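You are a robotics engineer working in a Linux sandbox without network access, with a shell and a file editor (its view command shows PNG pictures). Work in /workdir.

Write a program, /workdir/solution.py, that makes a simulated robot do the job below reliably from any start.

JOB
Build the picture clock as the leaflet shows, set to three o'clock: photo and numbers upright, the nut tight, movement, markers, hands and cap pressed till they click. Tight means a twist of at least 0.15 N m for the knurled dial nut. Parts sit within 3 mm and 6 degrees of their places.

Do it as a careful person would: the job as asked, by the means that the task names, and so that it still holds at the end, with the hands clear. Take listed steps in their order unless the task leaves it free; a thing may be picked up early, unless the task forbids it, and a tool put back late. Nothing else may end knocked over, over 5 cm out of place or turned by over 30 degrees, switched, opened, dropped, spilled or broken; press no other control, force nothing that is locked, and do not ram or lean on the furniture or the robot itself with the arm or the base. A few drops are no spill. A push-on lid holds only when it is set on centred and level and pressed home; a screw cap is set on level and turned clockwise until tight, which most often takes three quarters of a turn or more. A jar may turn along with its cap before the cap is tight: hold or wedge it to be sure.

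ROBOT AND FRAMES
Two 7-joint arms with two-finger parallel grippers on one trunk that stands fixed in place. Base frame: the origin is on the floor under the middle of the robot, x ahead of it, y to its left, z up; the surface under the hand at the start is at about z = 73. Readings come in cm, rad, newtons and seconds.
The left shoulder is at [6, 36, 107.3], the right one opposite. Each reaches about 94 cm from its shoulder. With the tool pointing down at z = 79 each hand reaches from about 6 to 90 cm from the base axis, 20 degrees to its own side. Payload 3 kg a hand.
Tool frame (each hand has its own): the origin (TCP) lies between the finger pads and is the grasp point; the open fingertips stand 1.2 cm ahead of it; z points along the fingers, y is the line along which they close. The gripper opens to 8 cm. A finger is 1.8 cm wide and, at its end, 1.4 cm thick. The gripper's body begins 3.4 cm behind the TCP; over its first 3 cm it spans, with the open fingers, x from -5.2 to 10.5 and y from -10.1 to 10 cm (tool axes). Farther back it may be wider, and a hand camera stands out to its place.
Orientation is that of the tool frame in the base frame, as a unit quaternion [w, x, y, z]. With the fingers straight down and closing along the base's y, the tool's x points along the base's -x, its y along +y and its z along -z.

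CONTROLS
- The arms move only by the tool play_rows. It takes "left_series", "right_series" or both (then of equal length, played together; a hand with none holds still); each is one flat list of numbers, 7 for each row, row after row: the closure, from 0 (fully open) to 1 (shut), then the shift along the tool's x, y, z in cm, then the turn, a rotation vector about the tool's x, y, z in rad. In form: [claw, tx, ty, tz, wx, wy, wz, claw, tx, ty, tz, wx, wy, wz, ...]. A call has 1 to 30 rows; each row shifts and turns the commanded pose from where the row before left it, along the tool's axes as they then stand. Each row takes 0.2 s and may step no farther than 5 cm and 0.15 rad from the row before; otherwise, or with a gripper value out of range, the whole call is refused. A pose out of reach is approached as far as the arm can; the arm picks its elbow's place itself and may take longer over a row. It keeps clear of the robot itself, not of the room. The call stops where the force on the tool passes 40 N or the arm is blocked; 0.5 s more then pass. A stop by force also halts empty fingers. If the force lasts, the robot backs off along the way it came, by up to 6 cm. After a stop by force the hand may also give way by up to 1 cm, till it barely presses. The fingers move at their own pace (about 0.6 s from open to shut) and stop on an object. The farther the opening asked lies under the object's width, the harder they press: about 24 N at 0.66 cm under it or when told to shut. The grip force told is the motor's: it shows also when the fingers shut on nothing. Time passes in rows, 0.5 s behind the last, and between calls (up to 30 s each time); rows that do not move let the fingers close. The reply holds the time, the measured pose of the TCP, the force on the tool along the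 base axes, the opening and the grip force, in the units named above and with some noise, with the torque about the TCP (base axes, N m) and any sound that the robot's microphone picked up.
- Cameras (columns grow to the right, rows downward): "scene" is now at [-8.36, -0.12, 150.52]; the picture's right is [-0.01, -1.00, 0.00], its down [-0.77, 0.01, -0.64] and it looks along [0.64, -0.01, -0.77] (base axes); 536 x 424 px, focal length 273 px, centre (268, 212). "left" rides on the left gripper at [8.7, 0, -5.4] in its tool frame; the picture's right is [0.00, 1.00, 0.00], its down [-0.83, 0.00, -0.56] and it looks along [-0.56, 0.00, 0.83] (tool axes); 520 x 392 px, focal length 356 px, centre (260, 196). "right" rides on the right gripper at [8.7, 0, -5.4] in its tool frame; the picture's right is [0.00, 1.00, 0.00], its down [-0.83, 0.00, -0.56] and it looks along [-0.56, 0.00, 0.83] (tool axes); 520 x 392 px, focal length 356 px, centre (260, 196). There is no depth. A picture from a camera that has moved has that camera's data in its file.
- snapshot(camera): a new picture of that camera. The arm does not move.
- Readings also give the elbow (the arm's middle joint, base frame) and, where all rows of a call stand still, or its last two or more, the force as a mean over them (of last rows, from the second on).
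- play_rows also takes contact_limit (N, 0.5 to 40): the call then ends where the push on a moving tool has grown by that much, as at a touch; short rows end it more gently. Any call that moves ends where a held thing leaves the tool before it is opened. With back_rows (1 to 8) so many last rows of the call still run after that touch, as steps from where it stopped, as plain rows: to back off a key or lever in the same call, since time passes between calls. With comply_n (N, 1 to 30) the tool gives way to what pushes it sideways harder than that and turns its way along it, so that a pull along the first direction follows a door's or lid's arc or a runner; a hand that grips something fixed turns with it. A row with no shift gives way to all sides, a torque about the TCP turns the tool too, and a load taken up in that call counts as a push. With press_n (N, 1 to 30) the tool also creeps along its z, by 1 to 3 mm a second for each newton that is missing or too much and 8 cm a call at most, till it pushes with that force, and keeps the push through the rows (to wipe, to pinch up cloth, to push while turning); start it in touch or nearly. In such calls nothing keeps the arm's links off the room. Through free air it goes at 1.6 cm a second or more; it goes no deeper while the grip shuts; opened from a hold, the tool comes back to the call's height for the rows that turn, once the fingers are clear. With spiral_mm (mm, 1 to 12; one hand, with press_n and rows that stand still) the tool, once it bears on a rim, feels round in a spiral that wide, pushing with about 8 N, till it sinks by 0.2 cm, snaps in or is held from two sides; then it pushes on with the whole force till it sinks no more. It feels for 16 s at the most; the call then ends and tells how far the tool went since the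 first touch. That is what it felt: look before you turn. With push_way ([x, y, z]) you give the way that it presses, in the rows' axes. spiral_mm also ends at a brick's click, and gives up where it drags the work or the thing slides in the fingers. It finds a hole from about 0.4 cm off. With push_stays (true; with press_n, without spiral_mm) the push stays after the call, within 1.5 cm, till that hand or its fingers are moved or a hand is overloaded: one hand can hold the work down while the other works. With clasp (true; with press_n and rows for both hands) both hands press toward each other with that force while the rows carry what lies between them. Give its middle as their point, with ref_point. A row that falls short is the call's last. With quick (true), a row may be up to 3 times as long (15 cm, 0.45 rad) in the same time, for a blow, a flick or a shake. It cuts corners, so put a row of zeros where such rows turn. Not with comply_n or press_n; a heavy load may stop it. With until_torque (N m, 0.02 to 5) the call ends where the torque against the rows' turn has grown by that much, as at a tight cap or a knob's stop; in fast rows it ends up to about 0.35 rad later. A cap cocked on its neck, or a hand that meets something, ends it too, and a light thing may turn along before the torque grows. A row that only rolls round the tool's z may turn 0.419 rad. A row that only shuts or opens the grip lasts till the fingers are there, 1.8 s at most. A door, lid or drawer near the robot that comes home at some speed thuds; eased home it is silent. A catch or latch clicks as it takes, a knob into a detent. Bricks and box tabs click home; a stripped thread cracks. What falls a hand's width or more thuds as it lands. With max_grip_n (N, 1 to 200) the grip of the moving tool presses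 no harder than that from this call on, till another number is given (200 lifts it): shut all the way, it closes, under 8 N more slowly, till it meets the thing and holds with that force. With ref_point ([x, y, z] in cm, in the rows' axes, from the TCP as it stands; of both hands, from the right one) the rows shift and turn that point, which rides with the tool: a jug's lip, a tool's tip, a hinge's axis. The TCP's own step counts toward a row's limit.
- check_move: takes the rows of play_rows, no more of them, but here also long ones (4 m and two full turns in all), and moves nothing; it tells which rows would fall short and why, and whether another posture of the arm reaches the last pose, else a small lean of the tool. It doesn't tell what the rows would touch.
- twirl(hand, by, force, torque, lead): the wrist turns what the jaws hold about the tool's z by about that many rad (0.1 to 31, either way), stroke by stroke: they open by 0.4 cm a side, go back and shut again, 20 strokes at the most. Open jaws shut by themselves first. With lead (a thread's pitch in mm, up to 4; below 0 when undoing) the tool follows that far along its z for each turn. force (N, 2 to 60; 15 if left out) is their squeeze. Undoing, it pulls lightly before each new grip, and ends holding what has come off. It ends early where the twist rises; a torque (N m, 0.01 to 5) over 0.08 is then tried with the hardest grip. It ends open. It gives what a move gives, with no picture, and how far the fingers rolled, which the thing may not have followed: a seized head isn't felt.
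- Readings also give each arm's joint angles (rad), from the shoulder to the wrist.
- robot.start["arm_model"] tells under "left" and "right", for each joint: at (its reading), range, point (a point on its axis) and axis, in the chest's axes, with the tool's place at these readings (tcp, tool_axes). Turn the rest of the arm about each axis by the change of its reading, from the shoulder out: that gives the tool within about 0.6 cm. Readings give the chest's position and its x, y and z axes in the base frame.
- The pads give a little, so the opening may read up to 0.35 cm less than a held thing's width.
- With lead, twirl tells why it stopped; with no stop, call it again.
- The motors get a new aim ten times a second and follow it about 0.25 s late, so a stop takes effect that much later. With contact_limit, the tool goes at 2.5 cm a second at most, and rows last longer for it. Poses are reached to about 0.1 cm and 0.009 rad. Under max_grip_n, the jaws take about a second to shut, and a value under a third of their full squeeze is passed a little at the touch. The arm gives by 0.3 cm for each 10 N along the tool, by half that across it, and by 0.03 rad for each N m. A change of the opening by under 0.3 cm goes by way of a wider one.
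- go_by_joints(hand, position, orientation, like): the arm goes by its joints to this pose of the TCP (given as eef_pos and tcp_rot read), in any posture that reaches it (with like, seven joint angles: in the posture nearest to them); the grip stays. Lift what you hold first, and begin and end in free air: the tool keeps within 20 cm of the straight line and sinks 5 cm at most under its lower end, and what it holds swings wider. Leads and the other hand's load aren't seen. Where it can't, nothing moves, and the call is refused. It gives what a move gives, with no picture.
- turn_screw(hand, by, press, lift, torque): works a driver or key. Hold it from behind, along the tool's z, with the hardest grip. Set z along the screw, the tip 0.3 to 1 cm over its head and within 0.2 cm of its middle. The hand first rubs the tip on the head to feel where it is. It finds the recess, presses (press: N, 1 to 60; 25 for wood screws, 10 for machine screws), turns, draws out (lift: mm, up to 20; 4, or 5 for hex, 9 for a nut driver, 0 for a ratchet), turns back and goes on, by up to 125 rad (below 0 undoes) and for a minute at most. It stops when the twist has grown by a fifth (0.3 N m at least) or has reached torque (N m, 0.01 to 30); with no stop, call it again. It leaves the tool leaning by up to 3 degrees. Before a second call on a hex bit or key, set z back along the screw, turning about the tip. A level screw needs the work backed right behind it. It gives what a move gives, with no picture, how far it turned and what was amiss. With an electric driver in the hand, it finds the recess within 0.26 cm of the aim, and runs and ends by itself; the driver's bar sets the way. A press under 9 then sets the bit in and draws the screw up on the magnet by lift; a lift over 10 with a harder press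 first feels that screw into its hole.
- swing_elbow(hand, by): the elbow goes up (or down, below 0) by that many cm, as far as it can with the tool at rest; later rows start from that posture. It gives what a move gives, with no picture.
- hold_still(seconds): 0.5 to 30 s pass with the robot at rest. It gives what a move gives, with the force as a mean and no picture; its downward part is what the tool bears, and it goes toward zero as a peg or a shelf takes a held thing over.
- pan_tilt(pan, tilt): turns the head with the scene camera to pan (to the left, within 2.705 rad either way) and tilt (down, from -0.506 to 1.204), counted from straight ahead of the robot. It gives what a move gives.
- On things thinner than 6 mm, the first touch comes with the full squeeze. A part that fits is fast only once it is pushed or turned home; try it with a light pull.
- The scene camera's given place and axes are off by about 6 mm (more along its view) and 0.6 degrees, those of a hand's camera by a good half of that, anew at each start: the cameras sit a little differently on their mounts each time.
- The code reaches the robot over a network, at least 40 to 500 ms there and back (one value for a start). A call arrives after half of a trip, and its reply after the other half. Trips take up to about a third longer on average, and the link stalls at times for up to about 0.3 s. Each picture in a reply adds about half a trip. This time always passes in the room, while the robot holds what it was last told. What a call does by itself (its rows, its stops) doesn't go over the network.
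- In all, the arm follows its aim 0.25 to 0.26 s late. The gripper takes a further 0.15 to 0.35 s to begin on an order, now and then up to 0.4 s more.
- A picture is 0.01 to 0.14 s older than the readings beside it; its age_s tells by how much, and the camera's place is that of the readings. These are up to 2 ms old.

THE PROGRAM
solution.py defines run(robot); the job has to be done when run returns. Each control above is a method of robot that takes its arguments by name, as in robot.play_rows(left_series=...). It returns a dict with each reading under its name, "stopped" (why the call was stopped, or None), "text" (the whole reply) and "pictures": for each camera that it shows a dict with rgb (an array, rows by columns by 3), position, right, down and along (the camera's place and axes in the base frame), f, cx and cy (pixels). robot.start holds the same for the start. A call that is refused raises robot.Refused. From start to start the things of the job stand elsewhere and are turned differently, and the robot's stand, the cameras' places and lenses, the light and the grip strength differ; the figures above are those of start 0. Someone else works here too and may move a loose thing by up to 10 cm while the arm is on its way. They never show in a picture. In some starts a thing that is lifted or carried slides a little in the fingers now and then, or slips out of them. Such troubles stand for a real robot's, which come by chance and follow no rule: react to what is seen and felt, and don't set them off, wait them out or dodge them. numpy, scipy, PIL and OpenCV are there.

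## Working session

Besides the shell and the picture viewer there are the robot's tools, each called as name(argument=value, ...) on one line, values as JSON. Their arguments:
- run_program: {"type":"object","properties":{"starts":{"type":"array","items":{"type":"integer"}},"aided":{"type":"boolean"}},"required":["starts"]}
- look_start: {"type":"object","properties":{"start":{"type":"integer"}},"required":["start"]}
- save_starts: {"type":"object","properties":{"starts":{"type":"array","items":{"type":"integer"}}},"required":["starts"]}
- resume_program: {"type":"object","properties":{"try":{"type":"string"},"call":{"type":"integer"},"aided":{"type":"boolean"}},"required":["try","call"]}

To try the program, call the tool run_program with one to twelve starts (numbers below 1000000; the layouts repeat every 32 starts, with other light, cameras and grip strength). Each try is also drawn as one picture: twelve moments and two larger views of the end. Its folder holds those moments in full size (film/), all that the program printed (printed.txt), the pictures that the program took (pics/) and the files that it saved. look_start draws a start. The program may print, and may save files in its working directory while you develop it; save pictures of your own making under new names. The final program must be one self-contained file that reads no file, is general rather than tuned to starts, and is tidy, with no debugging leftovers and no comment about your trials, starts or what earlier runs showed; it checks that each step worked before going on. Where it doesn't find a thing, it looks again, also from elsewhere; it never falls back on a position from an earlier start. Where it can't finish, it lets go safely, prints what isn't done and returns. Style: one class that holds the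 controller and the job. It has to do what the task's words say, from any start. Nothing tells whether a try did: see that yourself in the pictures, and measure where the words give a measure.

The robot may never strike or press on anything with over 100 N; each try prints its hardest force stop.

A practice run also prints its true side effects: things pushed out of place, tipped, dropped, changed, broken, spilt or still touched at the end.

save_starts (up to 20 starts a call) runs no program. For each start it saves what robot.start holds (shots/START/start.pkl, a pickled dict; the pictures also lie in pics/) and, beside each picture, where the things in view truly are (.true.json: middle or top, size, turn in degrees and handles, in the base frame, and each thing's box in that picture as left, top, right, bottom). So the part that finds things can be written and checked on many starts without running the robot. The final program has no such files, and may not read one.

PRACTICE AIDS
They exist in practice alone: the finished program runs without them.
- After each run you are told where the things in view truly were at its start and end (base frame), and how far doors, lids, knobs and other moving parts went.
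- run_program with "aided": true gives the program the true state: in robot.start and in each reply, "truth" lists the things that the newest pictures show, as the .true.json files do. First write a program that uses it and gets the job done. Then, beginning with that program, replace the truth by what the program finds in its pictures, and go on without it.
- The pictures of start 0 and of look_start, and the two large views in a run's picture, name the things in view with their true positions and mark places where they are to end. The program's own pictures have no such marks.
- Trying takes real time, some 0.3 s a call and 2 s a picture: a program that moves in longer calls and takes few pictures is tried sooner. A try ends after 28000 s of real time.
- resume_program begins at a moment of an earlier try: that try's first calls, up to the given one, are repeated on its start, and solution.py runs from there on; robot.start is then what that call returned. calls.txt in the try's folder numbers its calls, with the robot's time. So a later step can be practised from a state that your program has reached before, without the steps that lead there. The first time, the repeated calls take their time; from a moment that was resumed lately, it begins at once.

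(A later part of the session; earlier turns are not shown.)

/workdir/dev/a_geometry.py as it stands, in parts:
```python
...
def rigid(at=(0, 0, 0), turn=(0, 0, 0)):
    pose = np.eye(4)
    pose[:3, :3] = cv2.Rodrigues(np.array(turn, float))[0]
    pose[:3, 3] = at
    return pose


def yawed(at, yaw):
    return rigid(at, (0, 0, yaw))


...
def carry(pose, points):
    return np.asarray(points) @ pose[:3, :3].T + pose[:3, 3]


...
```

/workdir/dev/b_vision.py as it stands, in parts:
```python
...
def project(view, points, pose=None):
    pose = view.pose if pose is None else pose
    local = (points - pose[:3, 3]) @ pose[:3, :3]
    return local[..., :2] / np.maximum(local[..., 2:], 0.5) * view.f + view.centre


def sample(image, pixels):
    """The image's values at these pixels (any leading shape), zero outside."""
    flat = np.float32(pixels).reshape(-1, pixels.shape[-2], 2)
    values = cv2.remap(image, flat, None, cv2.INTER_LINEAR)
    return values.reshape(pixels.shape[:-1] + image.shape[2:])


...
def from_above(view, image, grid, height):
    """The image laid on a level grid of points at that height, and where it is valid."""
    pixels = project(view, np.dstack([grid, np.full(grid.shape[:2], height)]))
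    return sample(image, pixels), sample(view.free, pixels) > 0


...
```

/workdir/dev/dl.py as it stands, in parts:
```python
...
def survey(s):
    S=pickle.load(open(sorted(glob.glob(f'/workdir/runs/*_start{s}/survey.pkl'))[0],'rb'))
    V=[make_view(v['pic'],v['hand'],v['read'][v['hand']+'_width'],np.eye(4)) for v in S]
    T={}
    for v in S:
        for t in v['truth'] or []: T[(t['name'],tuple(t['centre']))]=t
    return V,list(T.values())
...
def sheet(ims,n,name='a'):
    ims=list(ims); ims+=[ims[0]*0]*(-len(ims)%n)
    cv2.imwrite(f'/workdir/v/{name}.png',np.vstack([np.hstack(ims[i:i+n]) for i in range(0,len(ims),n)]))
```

run_program(starts=[32,33,35,41,42,43,49,54,56,58,59,61], aided=true)

```text
start 32: the program ran to its end; ended at 33 s after 36 calls; force stops 0; side effects: none; picture: runs/016_start32/film.png
truly, at the start (base frame, cm): square clock case middle [65.3, -3.7, 74.8], turned 97.0 degrees; lake photo dial middle [79.2, -43.1, 73.7], turned 27.0 degrees; clock movement middle [73.4, -24.0, 76.1], turned 45.0 degrees; knurled dial nut middle [52.1, -32.9, 73.4], turned 45.0 degrees; number twelve tile middle [76.4, 20.7, 73.8], turned 66.0 degrees; number three tile middle [47.8, 17.7, 73.8], turned 157.0 degrees; number six tile middle [49.8, 8.1, 73.8], turned -4.0 degrees; number nine tile middle [71.4, 23.8, 73.8], turned -58.0 degrees; round hour stud middle [75.3, 11.2, 73.8], turned -85.0 degrees; round hour stud middle [80.1, 33.6, 73.8], turned -132.0 degrees; round hour stud middle [82.3, 23.0, 73.8], turned -112.0 degrees; round hour stud middle [71.6, 10.5, 73.8], turned 77.0 degrees; short hour hand middle [63.6, -27.4, 73.4], turned -112.0 degrees; long minute hand middle [40.6, -29.5, 73.4], turned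 135.0 degrees; domed center cap middle [58.4, -35.9, 73.6], turned 178.0 degrees; marker rack middle [61.0, 22.5, 73.8], turned -90.0 degrees
truly, at the end (base frame, cm): square clock case middle [65.3, -3.7, 74.8], turned 97.0 degrees; lake photo dial middle [79.2, -43.1, 73.7], turned 27.0 degrees; clock movement middle [73.4, -24.0, 76.1], turned 45.0 degrees; number twelve tile middle [76.4, 20.7, 73.8], turned 66.0 degrees; number three tile middle [47.8, 17.7, 73.8], turned 157.0 degrees; number six tile middle [49.8, 8.1, 73.8], turned -4.0 degrees; number nine tile middle [71.4, 23.8, 73.8], turned -58.0 degrees; round hour stud middle [45.3, 3.2, 73.8], turned -69.0 degrees; round hour stud middle [36.2, 15.8, 73.8], turned -91.0 degrees; round hour stud middle [75.3, 11.2, 73.8], turned -85.0 degrees; round hour stud middle [42.7, 19.6, 73.8], turned 0.0 degrees; round hour stud middle [71.6, 10.5, 73.8], turned 77.0 degrees; round hour stud middle [46.7, 33.2, 73.8], turned 121.0 degrees; short hour hand middle [63.6, -27.4, 73.4], turned -112.0 degrees; long minute hand middle [40.6, -29.5, 73.4], turned 135.0 degrees; candle cup middle [52.0, 39.5, 74.7], turned -90.0 degrees
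32.3 [-35.78         0.07061025] [-25.72         0.15376484]

start 33: the program ran to its end; ended at 27 s after 36 calls; force stops 0; side effects: none; picture: runs/016_start33/film.png
truly, at the start (base frame, cm): square clock case middle [70.7, -13.1, 74.8], turned -91.0 degrees; lake photo dial middle [69.0, -31.5, 73.7], turned -92.0 degrees; clock movement middle [61.6, -44.7, 76.1], turned -75.0 degrees; knurled dial nut middle [79.7, -33.6, 73.4], turned 18.0 degrees; number twelve tile middle [46.9, 16.6, 73.8], turned -57.0 degrees; number three tile middle [54.7, 7.7, 73.8], turned -166.0 degrees; number six tile middle [51.4, -22.1, 73.8], turned -21.0 degrees; number nine tile middle [52.9, -12.5, 73.8], turned 106.0 degrees; round hour stud middle [64.9, 0.9, 73.8], turned 0.0 degrees; round hour stud middle [48.6, -16.1, 73.8], turned 114.0 degrees; round hour stud middle [71.1, 28.2, 73.8], turned -78.0 degrees; round hour stud middle [79.0, 25.2, 73.8], turned 4.0 degrees; round hour stud middle [71.5, 26.6, 73.8], turned 146.0 degrees; round hour stud middle [61.2, 27.2, 73.8], turned 54.0 degrees; short hour hand middle [73.1, -55.9, 73.4], turned 8.0 degrees; long minute hand middle [76.0, -44.0, 73.4], turned -49.0 degrees
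truly, at the end (base frame, cm): square clock case middle [70.7, -13.1, 74.8], turned -91.0 degrees; lake photo dial middle [69.0, -31.5, 73.7], turned -92.0 degrees; clock movement middle [61.6, -44.7, 76.1], turned -75.0 degrees; number twelve tile middle [46.9, 16.6, 73.8], turned -57.0 degrees; number three tile middle [54.7, 7.7, 73.8], turned -166.0 degrees; number six tile middle [51.4, -22.1, 73.8], turned -21.0 degrees; number nine tile middle [52.9, -12.5, 73.8], turned 106.0 degrees; round hour stud middle [64.9, 0.9, 73.8], turned 0.0 degrees; round hour stud middle [45.3, 2.6, 73.8], turned 153.0 degrees; round hour stud middle [48.6, -16.1, 73.8], turned 114.0 degrees; round hour stud middle [71.1, 28.2, 73.8], turned -78.0 degrees; round hour stud middle [39.8, 1.1, 73.8], turned -52.0 degrees; round hour stud middle [61.2, 27.2, 73.8], turned 54.0 degrees; finial foot middle [57.0, 45.5, 73.9], turned -90.0 degrees; round foot middle [57.0, 37.5, 73.9], turned -90.0 degrees; drip pan middle [57.0, 54.5, 73.5], turned -90.0 degrees
26.2 [-35.5          0.14617684] [-25.21        0.3692173]

start 35: the program ran to its end; ended at 26 s after 36 calls; force stops 0; side effects: none; picture: runs/016_start35/film.png
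truly, at the start (base frame, cm): square clock case middle [70.4, -17.2, 74.8], turned -91.0 degrees; lake photo dial middle [83.5, -53.0, 73.7], turned -45.0 degrees; clock movement middle [55.3, -34.9, 76.1], turned 74.0 degrees; knurled dial nut middle [62.4, -32.2, 73.4], turned 5.0 degrees; number twelve tile middle [63.1, 20.3, 73.8], turned -25.0 degrees; number three tile middle [45.8, 16.7, 73.8], turned -132.0 degrees; number six tile middle [51.9, -15.9, 73.8], turned 88.0 degrees; number nine tile middle [53.5, -8.2, 73.8], turned 65.0 degrees; round hour stud middle [82.1, 2.3, 73.8], turned 62.0 degrees; round hour stud middle [60.4, 15.6, 74.7], turned 1.0 degrees; round hour stud middle [61.8, -6.1, 73.8], turned 145.0 degrees; round hour stud middle [81.2, -4.3, 73.8], turned 177.0 degrees; round hour stud middle [76.0, 9.1, 73.8], turned -68.0 degrees; short hour hand middle [68.6, -46.2, 73.4], turned -6.0 degrees; long minute hand middle [76.5, -40.3, 73.4], turned 87.0 degrees; domed center cap middle [50.9, -58.7, 73.6], turned 175.0 degrees
truly, at the end (base frame, cm): square clock case middle [70.4, -17.2, 74.8], turned -91.0 degrees; lake photo dial middle [83.5, -53.0, 73.7], turned -45.0 degrees; clock movement middle [55.3, -34.9, 76.1], turned 74.0 degrees; number twelve tile middle [63.1, 20.3, 73.8], turned -25.0 degrees; number three tile middle [45.8, 16.7, 73.8], turned -132.0 degrees; number six tile middle [51.9, -15.9, 73.8], turned 88.0 degrees; number nine tile middle [53.5, -8.2, 73.8], turned 65.0 degrees; round hour stud middle [47.0, 2.0, 73.8], turned 27.0 degrees; round hour stud middle [51.3, 7.6, 73.8], turned 162.0 degrees; round hour stud middle [60.4, 15.6, 74.7], turned 1.0 degrees; round hour stud middle [61.8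, -6.1, 73.8], turned 145.0 degrees; round hour stud middle [45.8, -3.9, 73.8], turned 79.0 degrees; finial foot middle [57.0, 40.5, 73.9], turned -90.0 degrees; drip pan middle [57.0, 49.5, 73.5], turned -90.0 degrees; round foot middle [57.0, 32.5, 73.9], turned -90.0 degrees; ball bead middle [66.0, 40.5, 74.4], turned -90.0 degrees
25.7 [-35.63         0.12192982] [-25.32         0.43807018]

start 41: the program ran to its end; ended at 31 s after 36 calls; force stops 0; side effects: none; picture: runs/016_start41/film.png
truly, at the start (base frame, cm): square clock case middle [69.3, -13.0, 74.8], turned -90.0 degrees; lake photo dial middle [71.6, -54.8, 73.7], turned -33.0 degrees; clock movement middle [59.0, -49.8, 76.1], turned 6.0 degrees; knurled dial nut middle [74.4, -42.9, 73.4], turned 48.0 degrees; number twelve tile middle [54.3, 23.2, 73.8], turned -157.0 degrees; number three tile middle [79.1, 5.2, 73.8], turned -153.0 degrees; number six tile middle [81.4, 0.0, 73.8], turned 174.0 degrees; number nine tile middle [49.1, -14.1, 73.8], turned -89.0 degrees; round hour stud middle [83.2, 26.4, 73.8], turned 22.0 degrees; round hour stud middle [65.0, 25.9, 73.8], turned -165.0 degrees; round hour stud middle [45.3, -18.7, 73.8], turned 69.0 degrees; round hour stud middle [81.3, 18.8, 73.8], turned 27.0 degrees; round hour stud middle [48.3, -6.4, 73.8], turned 159.0 degrees; round hour stud middle [52.5, -18.0, 73.8], turned 180.0 degrees; round hour stud middle [73.4, -0.3, 73.8], turned -79.0 degrees; short hour hand middle [91.6, -36.6, 73.4], turned 18.0 degrees
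truly, at the end (base frame, cm): square clock case middle [69.3, -13.0, 74.8], turned -90.0 degrees; lake photo dial middle [71.6, -54.8, 73.7], turned -33.0 degrees; clock movement middle [59.0, -49.8, 76.1], turned 6.0 degrees; number twelve tile middle [54.3, 23.2, 73.8], turned -157.0 degrees; number nine tile middle [49.1, -14.1, 73.8], turned -89.0 degrees; round hour stud middle [65.0, 25.9, 73.8], turned -165.0 degrees; round hour stud middle [45.3, -18.7, 73.8], turned 69.0 degrees; round hour stud middle [48.3, -6.4, 73.8], turned 159.0 degrees; round hour stud middle [38.8, -10.6, 73.8], turned 63.0 degrees; round hour stud middle [52.5, -18.0, 73.8], turned 180.0 degrees; round hour stud middle [73.4, -0.3, 73.8], turned -79.0 degrees; long minute hand middle [54.0, -28.3, 73.4], turned -139.0 degrees; finial foot middle [57.0, 45.5, 73.9], turned -90.0 degrees; round foot middle [57.0, 37.5, 73.9], turned -90.0 degrees; drip pan middle [57.0, 54.5, 73.5], turned -90.0 degrees; candle cup middle [57.0, 29.5, 74.7], turned -90.0 degrees
30.7 [-35.45         0.11623516] [-25.51         0.32623516]

start 42: the program ran to its end; ended at 31 s after 36 calls; force stops 0; side effects: none; picture: runs/016_start42/film.png
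truly, at the start (base frame, cm): square clock case middle [64.3, 7.0, 74.8], turned -90.0 degrees; lake photo dial middle [67.9, -14.1, 73.7], turned 162.0 degrees; clock movement middle [48.3, -20.9, 76.1], turned -30.0 degrees; knurled dial nut middle [37.9, -24.1, 73.4], turned 104.0 degrees; number twelve tile middle [84.6, 31.5, 73.8], turned -20.0 degrees; number three tile middle [60.7, 20.1, 73.9], turned 163.0 degrees; number six tile middle [44.5, 5.3, 73.8], turned 39.0 degrees; number nine tile middle [74.6, 45.5, 73.8], turned 179.0 degrees; round hour stud middle [82.6, 36.6, 73.8], turned 15.0 degrees; round hour stud middle [72.3, 23.6, 73.8], turned 53.0 degrees; round hour stud middle [54.2, 18.4, 73.8], turned 143.0 degrees; round hour stud middle [75.8, 31.7, 73.8], turned 31.0 degrees; round hour stud middle [48.0, 16.7, 73.8], turned 84.0 degrees; short hour hand middle [72.5, -33.1, 73.4], turned 56.0 degrees; long minute hand middle [61.5, -28.2, 73.4], turned 68.0 degrees; marker rack middle [61.0, 32.5, 73.8], turned -90.0 degrees
truly, at the end (base frame, cm): square clock case middle [64.3, 7.0, 74.8], turned -90.0 degrees; lake photo dial middle [67.9, -14.1, 73.7], turned 162.0 degrees; clock movement middle [48.3, -20.9, 76.1], turned -30.0 degrees; knurled dial nut middle [37.9, -24.1, 73.4], turned 104.0 degrees; number twelve tile middle [84.6, 31.5, 73.8], turned -20.0 degrees; number three tile middle [60.7, 20.1, 73.9], turned 163.0 degrees; number six tile middle [44.5, 5.3, 73.8], turned 39.0 degrees; number nine tile middle [74.6, 45.5, 73.8], turned 179.0 degrees; round hour stud middle [44.4, 0.6, 73.8], turned -22.0 degrees; round hour stud middle [44.6, 11.5, 73.8], turned -155.0 degrees; round hour stud middle [54.2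, 18.4, 73.8], turned 143.0 degrees; round hour stud middle [45.1, 26.4, 73.8], turned 177.0 degrees; round hour stud middle [48.0, 16.7, 73.8], turned 84.0 degrees; domed center cap middle [54.8, -10.0, 73.6], turned -45.0 degrees; candle cup middle [52.0, 49.5, 74.7], turned -90.0 degrees; short candle middle [61.0, 49.5, 77.4], turned -90.0 degrees
30.1 [-35.27         0.08617684] [-24.77        0.3607827]

start 43: the program ran to its end; ended at 40 s after 36 calls; force stops 0; side effects: none; picture: runs/016_start43/film.png
truly, at the start (base frame, cm): square clock case middle [68.9, -31.2, 74.8], turned 180.0 degrees; lake photo dial middle [51.1, -63.8, 73.7], turned -126.0 degrees; clock movement middle [73.7, -58.1, 76.1], turned 21.0 degrees; knurled dial nut middle [58.1, -49.5, 73.4], turned 173.0 degrees; number twelve tile middle [52.6, 12.4, 73.8], turned 52.0 degrees; number three tile middle [84.3, -2.0, 73.8], turned 10.0 degrees; number six tile middle [77.7, 8.7, 73.8], turned -104.0 degrees; number nine tile middle [45.9, -12.5, 73.8], turned 5.0 degrees; round hour stud middle [70.3, -13.9, 73.8], turned 65.0 degrees; round hour stud middle [53.9, -38.4, 73.8], turned -24.0 degrees; round hour stud middle [80.0, 15.5, 73.8], turned 98.0 degrees; round hour stud middle [59.6, -14.7, 73.8], turned 91.0 degrees; round hour stud middle [67.9, -11.8, 73.8], turned -77.0 degrees; round hour stud middle [50.2, -16.1, 73.8], turned -9.0 degrees; short hour hand middle [46.5, -37.8, 73.4], turned 168.0 degrees; long minute hand middle [48.0, -23.1, 73.4], turned -91.0 degrees
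truly, at the end (base frame, cm): square clock case middle [68.9, -31.2, 74.8], turned 180.0 degrees; lake photo dial middle [51.1, -63.8, 73.7], turned -126.0 degrees; clock movement middle [73.7, -58.1, 76.1], turned 21.0 degrees; number twelve tile middle [52.6, 12.4, 73.8], turned 52.0 degrees; number nine tile middle [45.9, -12.5, 73.8], turned 5.0 degrees; round hour stud middle [70.3, -13.9, 73.8], turned 65.0 degrees; round hour stud middle [48.4, 8.2, 73.8], turned 5.0 degrees; round hour stud middle [59.6, -14.7, 73.8], turned 91.0 degrees; round hour stud middle [45.3, -4.8, 73.8], turned -179.0 degrees; round hour stud middle [67.9, -11.8, 73.8], turned -77.0 degrees; round hour stud middle [50.2, -16.1, 73.8], turned -9.0 degrees; long minute hand middle [48.0, -23.1, 73.4], turned -91.0 degrees; drip pan middle [57.0, 44.5, 73.5], turned -90.0 degrees; finial foot middle [57.0, 35.5, 73.9], turned -90.0 degrees; round foot middle [57.0, 27.5, 73.9], turned -90.0 degrees; candle cup middle [57.0, 19.5, 74.7], turned -90.0 degrees
38.7 [-35.72         0.07617684] [-25.68         0.28008244]

start 49: the program ran to its end; ended at 36 s after 36 calls; force stops 0; side effects: none; picture: runs/016_start49/film.png
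truly, at the start (base frame, cm): square clock case middle [65.0, -2.2, 74.8], turned -90.0 degrees; lake photo dial middle [36.6, -10.9, 73.7], turned -100.0 degrees; clock movement middle [35.2, -31.3, 76.1], turned 73.0 degrees; knurled dial nut middle [63.3, -17.2, 73.4], turned 72.0 degrees; number twelve tile middle [47.6, 1.6, 73.8], turned 72.0 degrees; number three tile middle [68.3, 10.3, 73.9], turned 81.0 degrees; number six tile middle [41.4, 0.9, 73.8], turned -163.0 degrees; number nine tile middle [49.9, 28.7, 73.8], turned 98.0 degrees; round hour stud middle [73.4, 19.4, 73.8], turned -56.0 degrees; round hour stud middle [65.1, 36.5, 73.8], turned 159.0 degrees; round hour stud middle [47.9, -10.7, 73.8], turned -50.0 degrees; round hour stud middle [43.9, 25.9, 73.8], turned -152.0 degrees; round hour stud middle [73.5, 26.8, 73.8], turned 56.0 degrees; round hour stud middle [80.8, 28.5, 73.8], turned -34.0 degrees; round hour stud middle [74.4, 15.7, 73.8], turned -139.0 degrees; short hour hand middle [91.7, -27.8, 73.4], turned -89.0 degrees
truly, at the end (base frame, cm): square clock case middle [65.0, -2.2, 74.8], turned -90.0 degrees; lake photo dial middle [36.6, -10.9, 73.7], turned -100.0 degrees; clock movement middle [35.2, -31.3, 76.1], turned 73.0 degrees; knurled dial nut middle [63.3, -17.2, 73.4], turned 72.0 degrees; number twelve tile middle [47.6, 1.6, 73.8], turned 72.0 degrees; number three tile middle [68.3, 10.3, 73.9], turned 81.0 degrees; number six tile middle [41.4, 0.9, 73.8], turned -163.0 degrees; number nine tile middle [49.9, 28.7, 73.8], turned 98.0 degrees; round hour stud middle [65.1, 36.5, 73.8], turned 159.0 degrees; round hour stud middle [47.9, -10.7, 73.8], turned -50.0 degrees; round hour stud middle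 [43.9, 25.9, 73.8], turned -152.0 degrees; round hour stud middle [73.5, 26.8, 73.8], turned 56.0 degrees; round hour stud middle [39.1, 14.7, 73.8], turned -92.0 degrees; long minute hand middle [58.2, -23.7, 73.4], turned 69.0 degrees; domed center cap middle [65.8, -24.2, 73.6], turned 10.0 degrees; candle cup middle [52.0, 39.5, 74.7], turned -90.0 degrees
34.5 [-35.29         0.10617684] [-24.65         0.29938975]

start 54: the program ran to its end; ended at 43 s after 36 calls; force stops 0; side effects: none; picture: runs/016_start54/film.png
truly, at the start (base frame, cm): square clock case middle [63.9, -3.5, 74.8], turned -87.0 degrees; lake photo dial middle [60.6, -26.5, 73.7], turned -81.0 degrees; clock movement middle [73.5, -24.1, 76.1], turned 120.0 degrees; knurled dial nut middle [56.3, -37.5, 73.4], turned 136.0 degrees; number twelve tile middle [71.3, 10.9, 73.8], turned -65.0 degrees; number three tile middle [48.4, 10.7, 73.9], turned 160.0 degrees; number six tile middle [75.4, 38.4, 73.8], turned 107.0 degrees; number nine tile middle [71.5, 25.1, 73.8], turned 121.0 degrees; round hour stud middle [57.6, 29.8, 74.7], turned 149.0 degrees; round hour stud middle [70.0, 13.3, 73.8], turned 31.0 degrees; round hour stud middle [46.3, 33.4, 73.8], turned -73.0 degrees; round hour stud middle [41.3, 20.6, 73.8], turned 2.0 degrees; round hour stud middle [73.7, 20.7, 73.8], turned -81.0 degrees; round hour stud middle [47.0, 1.9, 73.8], turned -84.0 degrees; short hour hand middle [93.1, -33.4, 73.4], turned -130.0 degrees; long minute hand middle [65.6, -41.9, 73.4], turned 38.0 degrees
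truly, at the end (base frame, cm): square clock case middle [63.9, -3.5, 74.8], turned -87.0 degrees; lake photo dial middle [60.6, -26.5, 73.7], turned -81.0 degrees; clock movement middle [73.5, -24.1, 76.1], turned 120.0 degrees; number twelve tile middle [71.3, 10.9, 73.8], turned -65.0 degrees; number three tile middle [48.4, 10.7, 73.9], turned 160.0 degrees; number six tile middle [75.4, 38.4, 73.8], turned 107.0 degrees; number nine tile middle [71.5, 25.1, 73.8], turned 121.0 degrees; round hour stud middle [57.6, 29.8, 74.7], turned 149.0 degrees; round hour stud middle [70.0, 13.3, 73.8], turned 31.0 degrees; round hour stud middle [44.0, -3.9, 73.8], turned -67.0 degrees; round hour stud middle [46.3, 33.4, 73.8], turned -73.0 degrees; round hour stud middle [41.3, 20.6, 73.8], turned 2.0 degrees; round hour stud middle [39.7, -1.5, 73.8], turned -39.0 degrees; round hour stud middle [47.0, 1.9, 73.8], turned -84.0 degrees; candle cup middle [52.0, 39.5, 74.7], turned -90.0 degrees; round foot middle [52.0, 47.5, 73.9], turned -90.0 degrees
41.5 [-35.52         0.14938975] [-24.68         0.56382316]

start 56: the program ran to its end; ended at 24 s after 36 calls; force stops 0; side effects: none; picture: runs/016_start56/film.png
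truly, at the start (base frame, cm): square clock case middle [66.7, -5.0, 74.8], turned -92.0 degrees; lake photo dial middle [40.1, -2.4, 73.7], turned -174.0 degrees; clock movement middle [55.2, -27.1, 76.1], turned 148.0 degrees; knurled dial nut middle [69.0, -30.8, 73.4], turned 135.0 degrees; number twelve tile middle [76.8, 14.8, 73.8], turned 144.0 degrees; number three tile middle [66.6, 30.6, 74.7], turned -90.0 degrees; number six tile middle [77.5, 27.7, 73.8], turned -146.0 degrees; number nine tile middle [82.7, 34.3, 73.8], turned -55.0 degrees; round hour stud middle [49.9, 12.2, 73.8], turned 177.0 degrees; round hour stud middle [49.3, 18.0, 73.8], turned -145.0 degrees; round hour stud middle [55.4, 14.4, 74.7], turned -90.0 degrees; round hour stud middle [50.5, 7.6, 73.8], turned -174.0 degrees; round hour stud middle [56.2, 38.4, 73.8], turned 38.0 degrees; round hour stud middle [43.1, 23.3, 73.8], turned 158.0 degrees; round hour stud middle [61.1, 35.9, 73.8], turned -3.0 degrees; round hour stud middle [78.0, 8.6, 73.8], turned -47.0 degrees
truly, at the end (base frame, cm): square clock case middle [66.7, -5.0, 74.8], turned -92.0 degrees; lake photo dial middle [40.1, -2.4, 73.7], turned -174.0 degrees; clock movement middle [55.2, -27.1, 76.1], turned 148.0 degrees; knurled dial nut middle [69.0, -30.8, 73.4], turned 135.0 degrees; number three tile middle [66.6, 30.6, 74.7], turned -90.0 degrees; number six tile middle [77.5, 27.7, 73.8], turned -146.0 degrees; round hour stud middle [49.9, 12.2, 73.8], turned 177.0 degrees; round hour stud middle [49.3, 18.0, 73.8], turned -145.0 degrees; round hour stud middle [55.4, 14.4, 74.7], turned -90.0 degrees; round hour stud middle [50.5, 7.6, 73.8], turned -174.0 degrees; round hour stud middle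 [56.2, 38.4, 73.8], turned 38.0 degrees; round hour stud middle [43.1, 23.3, 73.8], turned 158.0 degrees; round hour stud middle [61.1, 35.9, 73.8], turned -3.0 degrees; long minute hand middle [76.6, -23.8, 73.4], turned -171.0 degrees; candle cup middle [52.0, 39.5, 74.7], turned -90.0 degrees; round foot middle [52.0, 47.5, 73.9], turned -90.0 degrees
23.9 [-35.07         0.10938975] [-25.3          0.31192982]

start 58: the program ran to its end; ended at 25 s after 36 calls; force stops 0; side effects: none; picture: runs/016_start58/film.png
truly, at the start (base frame, cm): square clock case middle [69.9, -19.2, 74.8], turned -87.0 degrees; lake photo dial middle [68.7, -40.4, 73.7], turned -66.0 degrees; clock movement middle [82.4, -49.5, 76.1], turned 157.0 degrees; knurled dial nut middle [66.1, -61.1, 73.4], turned 135.0 degrees; number twelve tile middle [47.6, 1.8, 73.8], turned -85.0 degrees; number six tile middle [79.7, 9.9, 73.8], turned -167.0 degrees; number nine tile middle [50.9, 13.4, 73.8], turned 116.0 degrees; round hour stud middle [54.0, -6.2, 73.8], turned 124.0 degrees; round hour stud middle [55.0, -30.5, 73.8], turned -36.0 degrees; round hour stud middle [43.6, 6.4, 73.8], turned -96.0 degrees; round hour stud middle [48.1, -13.9, 73.8], turned -92.0 degrees; round hour stud middle [54.5, -26.4, 73.8], turned 54.0 degrees; round hour stud middle [53.0, -12.7, 73.8], turned 68.0 degrees; round hour stud middle [77.9, 4.9, 73.8], turned -12.0 degrees; round hour stud middle [78.7, 2.7, 73.8], turned 8.0 degrees; short hour hand middle [74.0, -54.8, 73.4], turned 73.0 degrees
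truly, at the end (base frame, cm): square clock case middle [69.9, -19.2, 74.8], turned -87.0 degrees; lake photo dial middle [68.7, -40.4, 73.7], turned -66.0 degrees; clock movement middle [82.4, -49.5, 76.1], turned 157.0 degrees; number twelve tile middle [47.6, 1.8, 73.8], turned -85.0 degrees; number nine tile middle [50.9, 13.4, 73.8], turned 116.0 degrees; round hour stud middle [54.0, -6.2, 73.8], turned 124.0 degrees; round hour stud middle [43.6, 6.4, 73.8], turned -96.0 degrees; round hour stud middle [48.1, -13.9, 73.8], turned -92.0 degrees; round hour stud middle [53.0, -12.7, 73.8], turned 68.0 degrees; finial foot middle [57.0, 40.5, 73.9], turned -90.0 degrees; drip pan middle [57.0, 49.5, 73.5], turned -90.0 degrees; round foot middle [57.0, 32.5, 73.9], turned -90.0 degrees; ball bead middle [66.0, 40.5, 74.4], turned -90.0 degrees; candle cup middle [57.0, 24.5, 74.7], turned -90.0 degrees; marker rack middle [66.0, 7.5, 73.8], turned -90.0 degrees; drip pan middle [66.0, 32.5, 73.5], turned -90.0 degrees
24.6 [-36.18         0.14192982] [-26.72         0.41192982]

start 59: the program ran to its end; ended at 35 s after 36 calls; force stops 0; side effects: none; picture: runs/016_start59/film.png
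truly, at the start (base frame, cm): square clock case middle [64.3, -3.0, 74.8], turned -90.0 degrees; lake photo dial middle [60.2, -22.4, 73.7], turned 111.0 degrees; clock movement middle [67.6, -35.5, 76.1], turned -7.0 degrees; knurled dial nut middle [45.1, -14.2, 73.4], turned -58.0 degrees; number twelve tile middle [76.8, 24.3, 73.8], turned -6.0 degrees; number three tile middle [66.6, 30.6, 74.7], turned -90.0 degrees; number six tile middle [45.4, -0.7, 73.8], turned -4.0 degrees; number nine tile middle [72.9, 16.9, 73.8], turned 7.0 degrees; round hour stud middle [82.5, 25.3, 73.8], turned 165.0 degrees; round hour stud middle [74.7, 34.9, 73.8], turned -96.0 degrees; round hour stud middle [64.4, 9.6, 73.8], turned 127.0 degrees; round hour stud middle [44.7, 8.1, 73.8], turned 56.0 degrees; round hour stud middle [44.5, 18.6, 73.8], turned 76.0 degrees; round hour stud middle [49.5, 19.9, 73.8], turned -10.0 degrees; short hour hand middle [70.6, -22.9, 73.4], turned 82.0 degrees; long minute hand middle [38.4, -33.2, 73.4], turned 16.0 degrees
truly, at the end (base frame, cm): square clock case middle [64.3, -3.0, 74.8], turned -90.0 degrees; lake photo dial middle [60.2, -22.4, 73.7], turned 111.0 degrees; clock movement middle [67.6, -35.5, 76.1], turned -7.0 degrees; knurled dial nut middle [45.1, -14.2, 73.4], turned -58.0 degrees; number twelve tile middle [76.8, 24.3, 73.8], turned -6.0 degrees; number three tile middle [66.6, 30.6, 74.7], turned -90.0 degrees; number six tile middle [45.4, -0.7, 73.8], turned -4.0 degrees; number nine tile middle [72.9, 16.9, 73.8], turned 7.0 degrees; round hour stud middle [74.7, 34.9, 73.8], turned -96.0 degrees; round hour stud middle [40.6, 4.0, 73.8], turned -22.0 degrees; round hour stud middle [64.4,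 9.6, 73.8], turned 127.0 degrees; round hour stud middle [44.7, 8.1, 73.8], turned 56.0 degrees; round hour stud middle [44.5, 18.6, 73.8], turned 76.0 degrees; round hour stud middle [49.5, 19.9, 73.8], turned -10.0 degrees; round hour stud middle [47.4, -8.1, 73.8], turned -10.0 degrees; long minute hand middle [38.4, -33.2, 73.4], turned 16.0 degrees
33.9 [-35.37         0.08617684] [-25.16         0.31617684]

start 61: the program ran to its end; ended at 24 s after 36 calls; force stops 0; side effects: none; picture: runs/016_start61/film.png
truly, at the start (base frame, cm): square clock case middle [65.7, -8.5, 74.8], turned -89.0 degrees; lake photo dial middle [43.5, -12.2, 73.7], turned -20.0 degrees; clock movement middle [57.1, -48.3, 76.1], turned 137.0 degrees; knurled dial nut middle [53.1, -28.8, 73.4], turned 57.0 degrees; number twelve tile middle [73.5, 18.1, 73.8], turned -106.0 degrees; number three tile middle [57.3, 7.6, 73.8], turned 88.0 degrees; number six tile middle [37.5, 11.0, 73.8], turned -51.0 degrees; number nine tile middle [60.9, 5.7, 73.8], turned 165.0 degrees; round hour stud middle [74.6, 25.2, 73.8], turned 165.0 degrees; round hour stud middle [53.3, 7.8, 73.8], turned 178.0 degrees; round hour stud middle [74.1, 8.2, 73.8], turned -19.0 degrees; round hour stud middle [69.4, 7.0, 73.8], turned 58.0 degrees; short hour hand middle [82.6, -35.7, 73.4], turned 133.0 degrees; long minute hand middle [71.7, -29.5, 73.4], turned -119.0 degrees; domed center cap middle [76.9, -37.8, 73.6], turned 154.0 degrees; marker rack middle [61.0, 22.5, 73.8], turned -90.0 degrees
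truly, at the end (base frame, cm): square clock case middle [65.7, -8.5, 74.8], turned -89.0 degrees; lake photo dial middle [43.5, -12.2, 73.7], turned -20.0 degrees; clock movement middle [57.1, -48.3, 76.1], turned 137.0 degrees; number twelve tile middle [73.5, 18.1, 73.8], turned -106.0 degrees; number three tile middle [57.3, 7.6, 73.8], turned 88.0 degrees; number six tile middle [37.5, 11.0, 73.8], turned -51.0 degrees; number nine tile middle [60.9, 5.7, 73.8], turned 165.0 degrees; round hour stud middle [49.5, 32.8, 73.8], turned 126.0 degrees; round hour stud middle [53.3, 7.8, 73.8], turned 178.0 degrees; round hour stud middle [74.1, 8.2, 73.8], turned -19.0 degrees; round hour stud middle [69.4, 7.0, 73.8], turned 58.0 degrees; round hour stud middle [46.9, 30.3, 73.8], turned 2.0 degrees; round hour stud middle [37.0, 4.7, 73.8], turned -34.0 degrees; round hour stud middle [42.2, 17.6, 73.8], turned -122.0 degrees; long minute hand middle [71.7, -29.5, 73.4], turned -119.0 degrees; candle cup middle [52.0, 39.5, 74.7], turned -90.0 degrees
24.1 [-35.2          0.12382316] [-24.76        0.4792173]
```

```bash
cd /workdir; cat > dev/q1.py <<'E'
exec(open('/workdir/dev/dl.py').read())
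xs=np.arange(28,104,.2); ys=np.arange(-75,62,.2)
grid=np.dstack(np.meshgrid(xs,ys,indexing='ij'))
ims=[]
for s in map(int,sys.argv[1:]):
    V,T=survey(s); L=[]
    for v in V:
        c,ok=from_above(v,v.colour,grid,TABLE+.3); c[~ok]=np.nan; L.append(c)
    L=np.array(L); m=np.nan_to_num(np.nanmedian(L,0)); n=(~np.isnan(L[...,0])).sum(0)
    ims.append(np.uint8(m[::-1,::-1,::-1]))
ims.append(cv2.applyColorMap(np.uint8(np.minimum(n,10)*25)[::-1,::-1],cv2.COLORMAP_JET))
sheet(ims,2)
E
python3 dev/q1.py 33 43 54 58 42 2>&1 | grep -v Warn
```

```text
  L=np.array(L); m=np.nan_to_num(np.nanmedian(L,0)); n=(~np.isnan(L[...,0])).sum(0)
```

View /workdir/v/a.png

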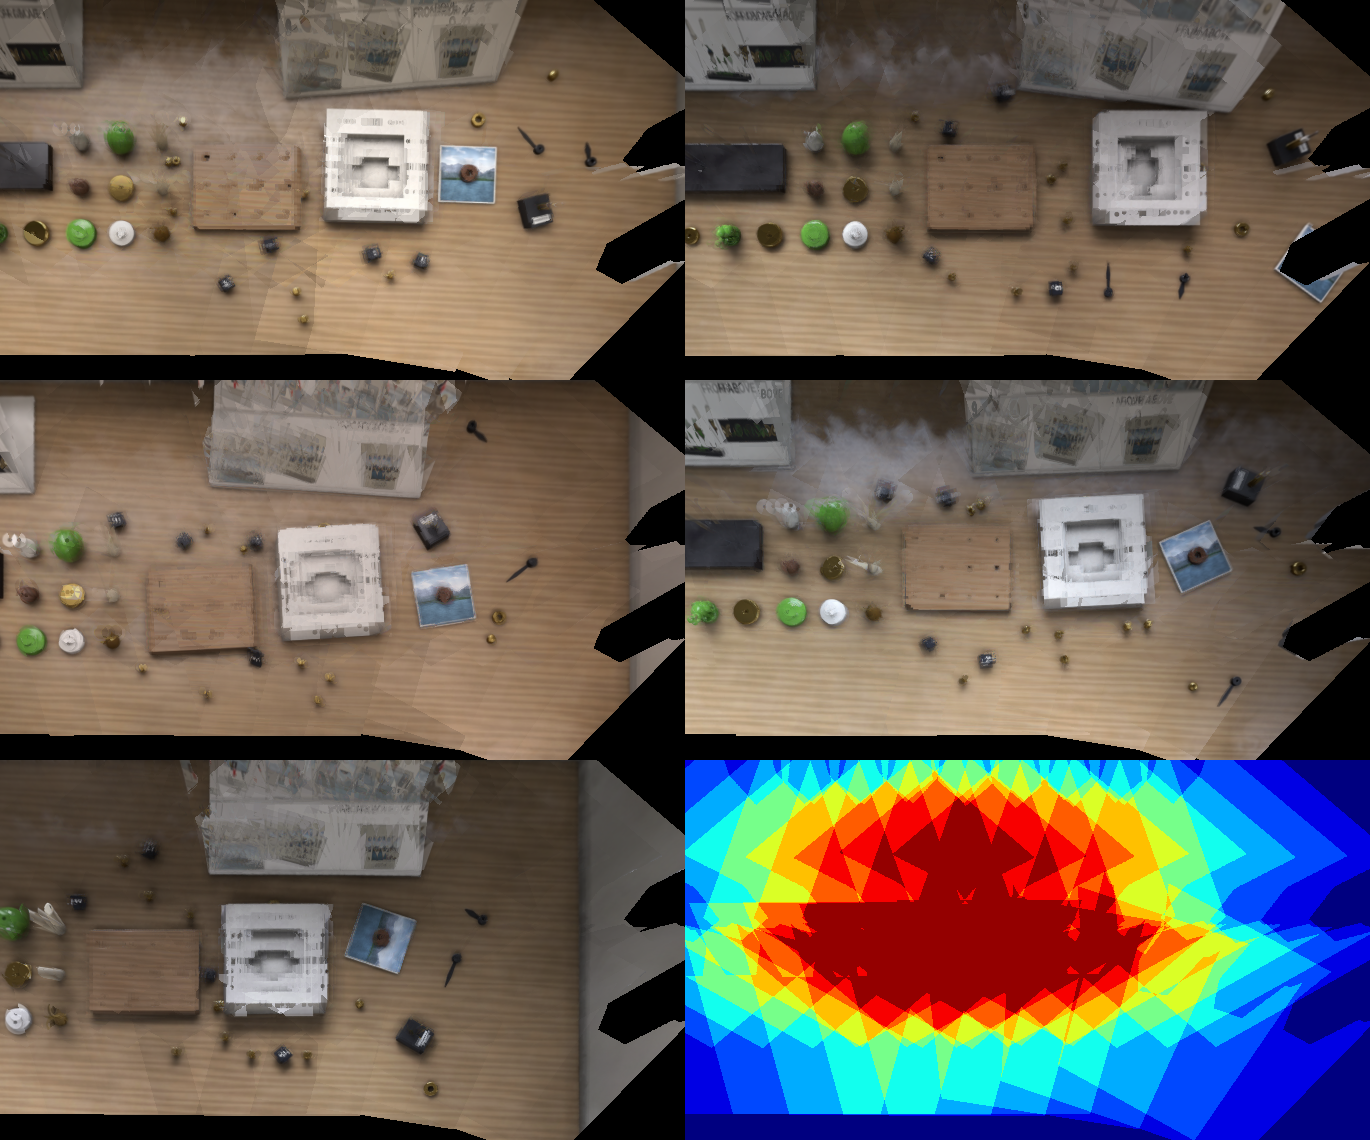

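```bash
cd /workdir; cat > dev/q2.py <<'E'
exec(open('/workdir/dev/dl.py').read())
xs=np.arange(28,104,.2); ys=np.arange(-75,62,.2)
grid=np.dstack(np.meshgrid(xs,ys,indexing='ij'))
ims=[]
for s in map(int,sys.argv[1:]):
    V,T=survey(s); L=[]
    c0=[t for t in T if 'case' in t['name']][0]; yw=np.radians(c0['yaw']); P=yawed([*c0['centre'][:2],TABLE],yw)@rigid((0,-1.3,0))
    pts=carry(P,np.array([(x,y,3.6) for x in np.arange(-9.4,9.5,.5) for y in(-9.3,-6.3,6.3,9.3)]))
    W={}
    for h in('left','right'):
        c=[sample(v.colour,project(v,pts))[sample(v.free,project(v,pts))>0] for v in V if v.hand==h]; c=np.vstack(c)
        wd=np.median(np.vstack([np.log(v.colour[::8,::8].reshape(-1,3)+4) for v in V if v.hand==h])@[[1,0],[-1,1],[0,-1]],0)
        W[h]=np.median(np.log(c+4)@[[1,0],[-1,1],[0,-1]],0); print(s,h,len(c),W[h],wd-W[h],np.median(c,0))
    for v in V:
        ab=np.float32(np.log(v.colour+4)@[[1,0],[-1,1],[0,-1]]-W[v.hand])
        c,ok=from_above(v,ab,grid,TABLE); c[~ok]=np.nan; L.append(c)
    L=np.array(L); a=np.nan_to_num(np.nanpercentile(L[...,0],75,axis=0)) if 0 else np.nan_to_num(np.nanmax(L[...,0],0))
    y=np.nan_to_num(np.nanmedian(L[...,1]-1.2*L[...,0],0))
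    ims.append(cv2.applyColorMap(np.uint8(np.clip(a/.4,0,1)*255)[::-1,::-1],cv2.COLORMAP_JET))
    ims.append(cv2.applyColorMap(np.uint8(np.clip((y+.2)/.8,0,1)*255)[::-1,::-1],cv2.COLORMAP_JET))
sheet(ims,2)
E
python3 -W ignore dev/q2.py 54 58 42
```

```text
54 left 447 [0.047 0.021] [0.131 0.157] [200.316 190.456 186.303]
54 right 921 [0.056 0.024] [0.128 0.146] [214.765 203.16  198.4  ]
58 left 160 [-0.033 -0.041] [0.148 0.211] [185.449 190.543 195.171]
58 right 1061 [-0.01  -0.033] [0.133 0.147] [201.087 203.374 210.913]
42 left 761 [ 0.003 -0.032] [0.169 0.228] [170.157 169.543 175.096]
42 right 653 [-0.007 -0.019] [0.163 0.222] [205.562 207.92  211.696]
```

View /workdir/v/a.png

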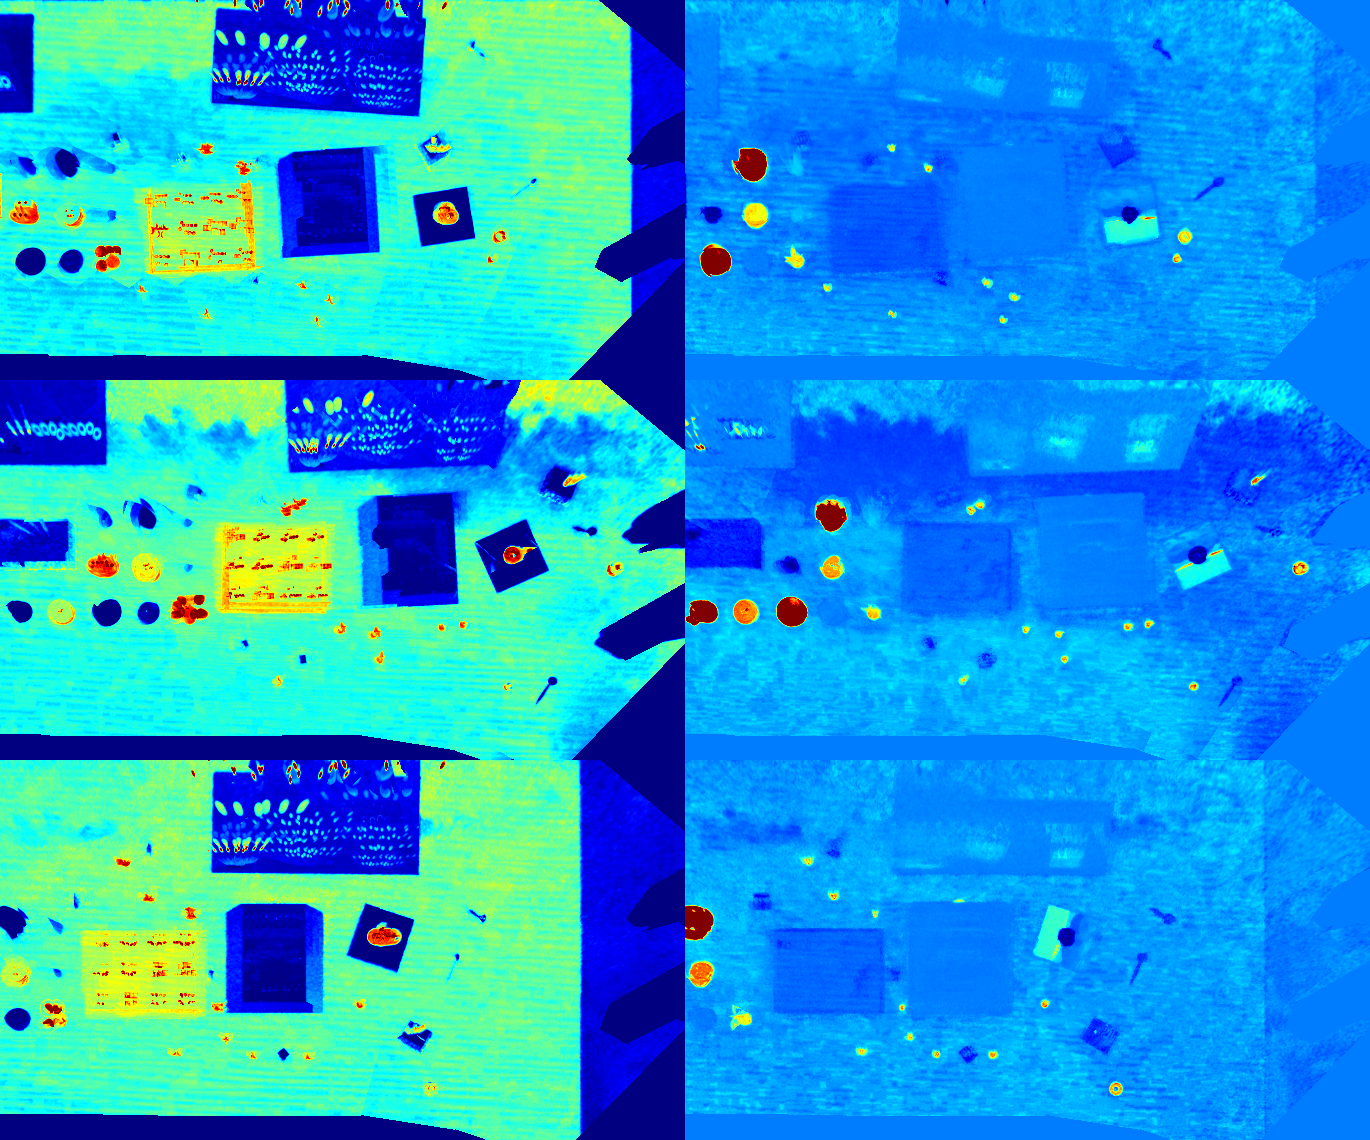

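```bash
cd /workdir; cat > dev/q3.py <<'E'
exec(open('/workdir/dev/dl.py').read())
ims=[]
for s,k in [(58,0),(58,3),(54,9),(49,21),(33,7)]:
    V,T=survey(s); L=[]
    c0=[t for t in T if 'case' in t['name']][0]; yw=np.radians(c0['yaw']); P=yawed([*c0['centre'][:2],TABLE],yw)@rigid((0,-1.3,0))
    pts=carry(P,np.array([(x,y,3.6) for x in np.arange(-9.4,9.5,.5) for y in(-9.3,-6.3,6.3,9.3)]))
    v=V[k]; h=v.hand
    c=np.vstack([sample(u.colour,project(u,pts))[sample(u.free,project(u,pts))>0] for u in V if u.hand==h])
    W=np.median(np.log(c+8)@[[1,0],[-1,1],[0,-1]],0)
    ab=np.float32(np.log(v.colour+8)@[[1,0],[-1,1],[0,-1]]-W)
    r=cv2.GaussianBlur(2.2*ab[...,0]-ab[...,1],(0,0),1.2); y=ab[...,1]-1.2*ab[...,0]
    ims+=[v.rgb[...,::-1],cv2.applyColorMap(np.uint8(np.clip((r+.1)/.35,0,1)*255),cv2.COLORMAP_JET),cv2.applyColorMap(np.uint8(np.clip((y+.2)/.8,0,1)*255),cv2.COLORMAP_JET)]
sheet([cv2.resize(i,None,fx=.8,fy=.8,interpolation=cv2.INTER_AREA) for i in ims],3)
E
python3 -W ignore dev/q3.py
```

```text
(no output)
```

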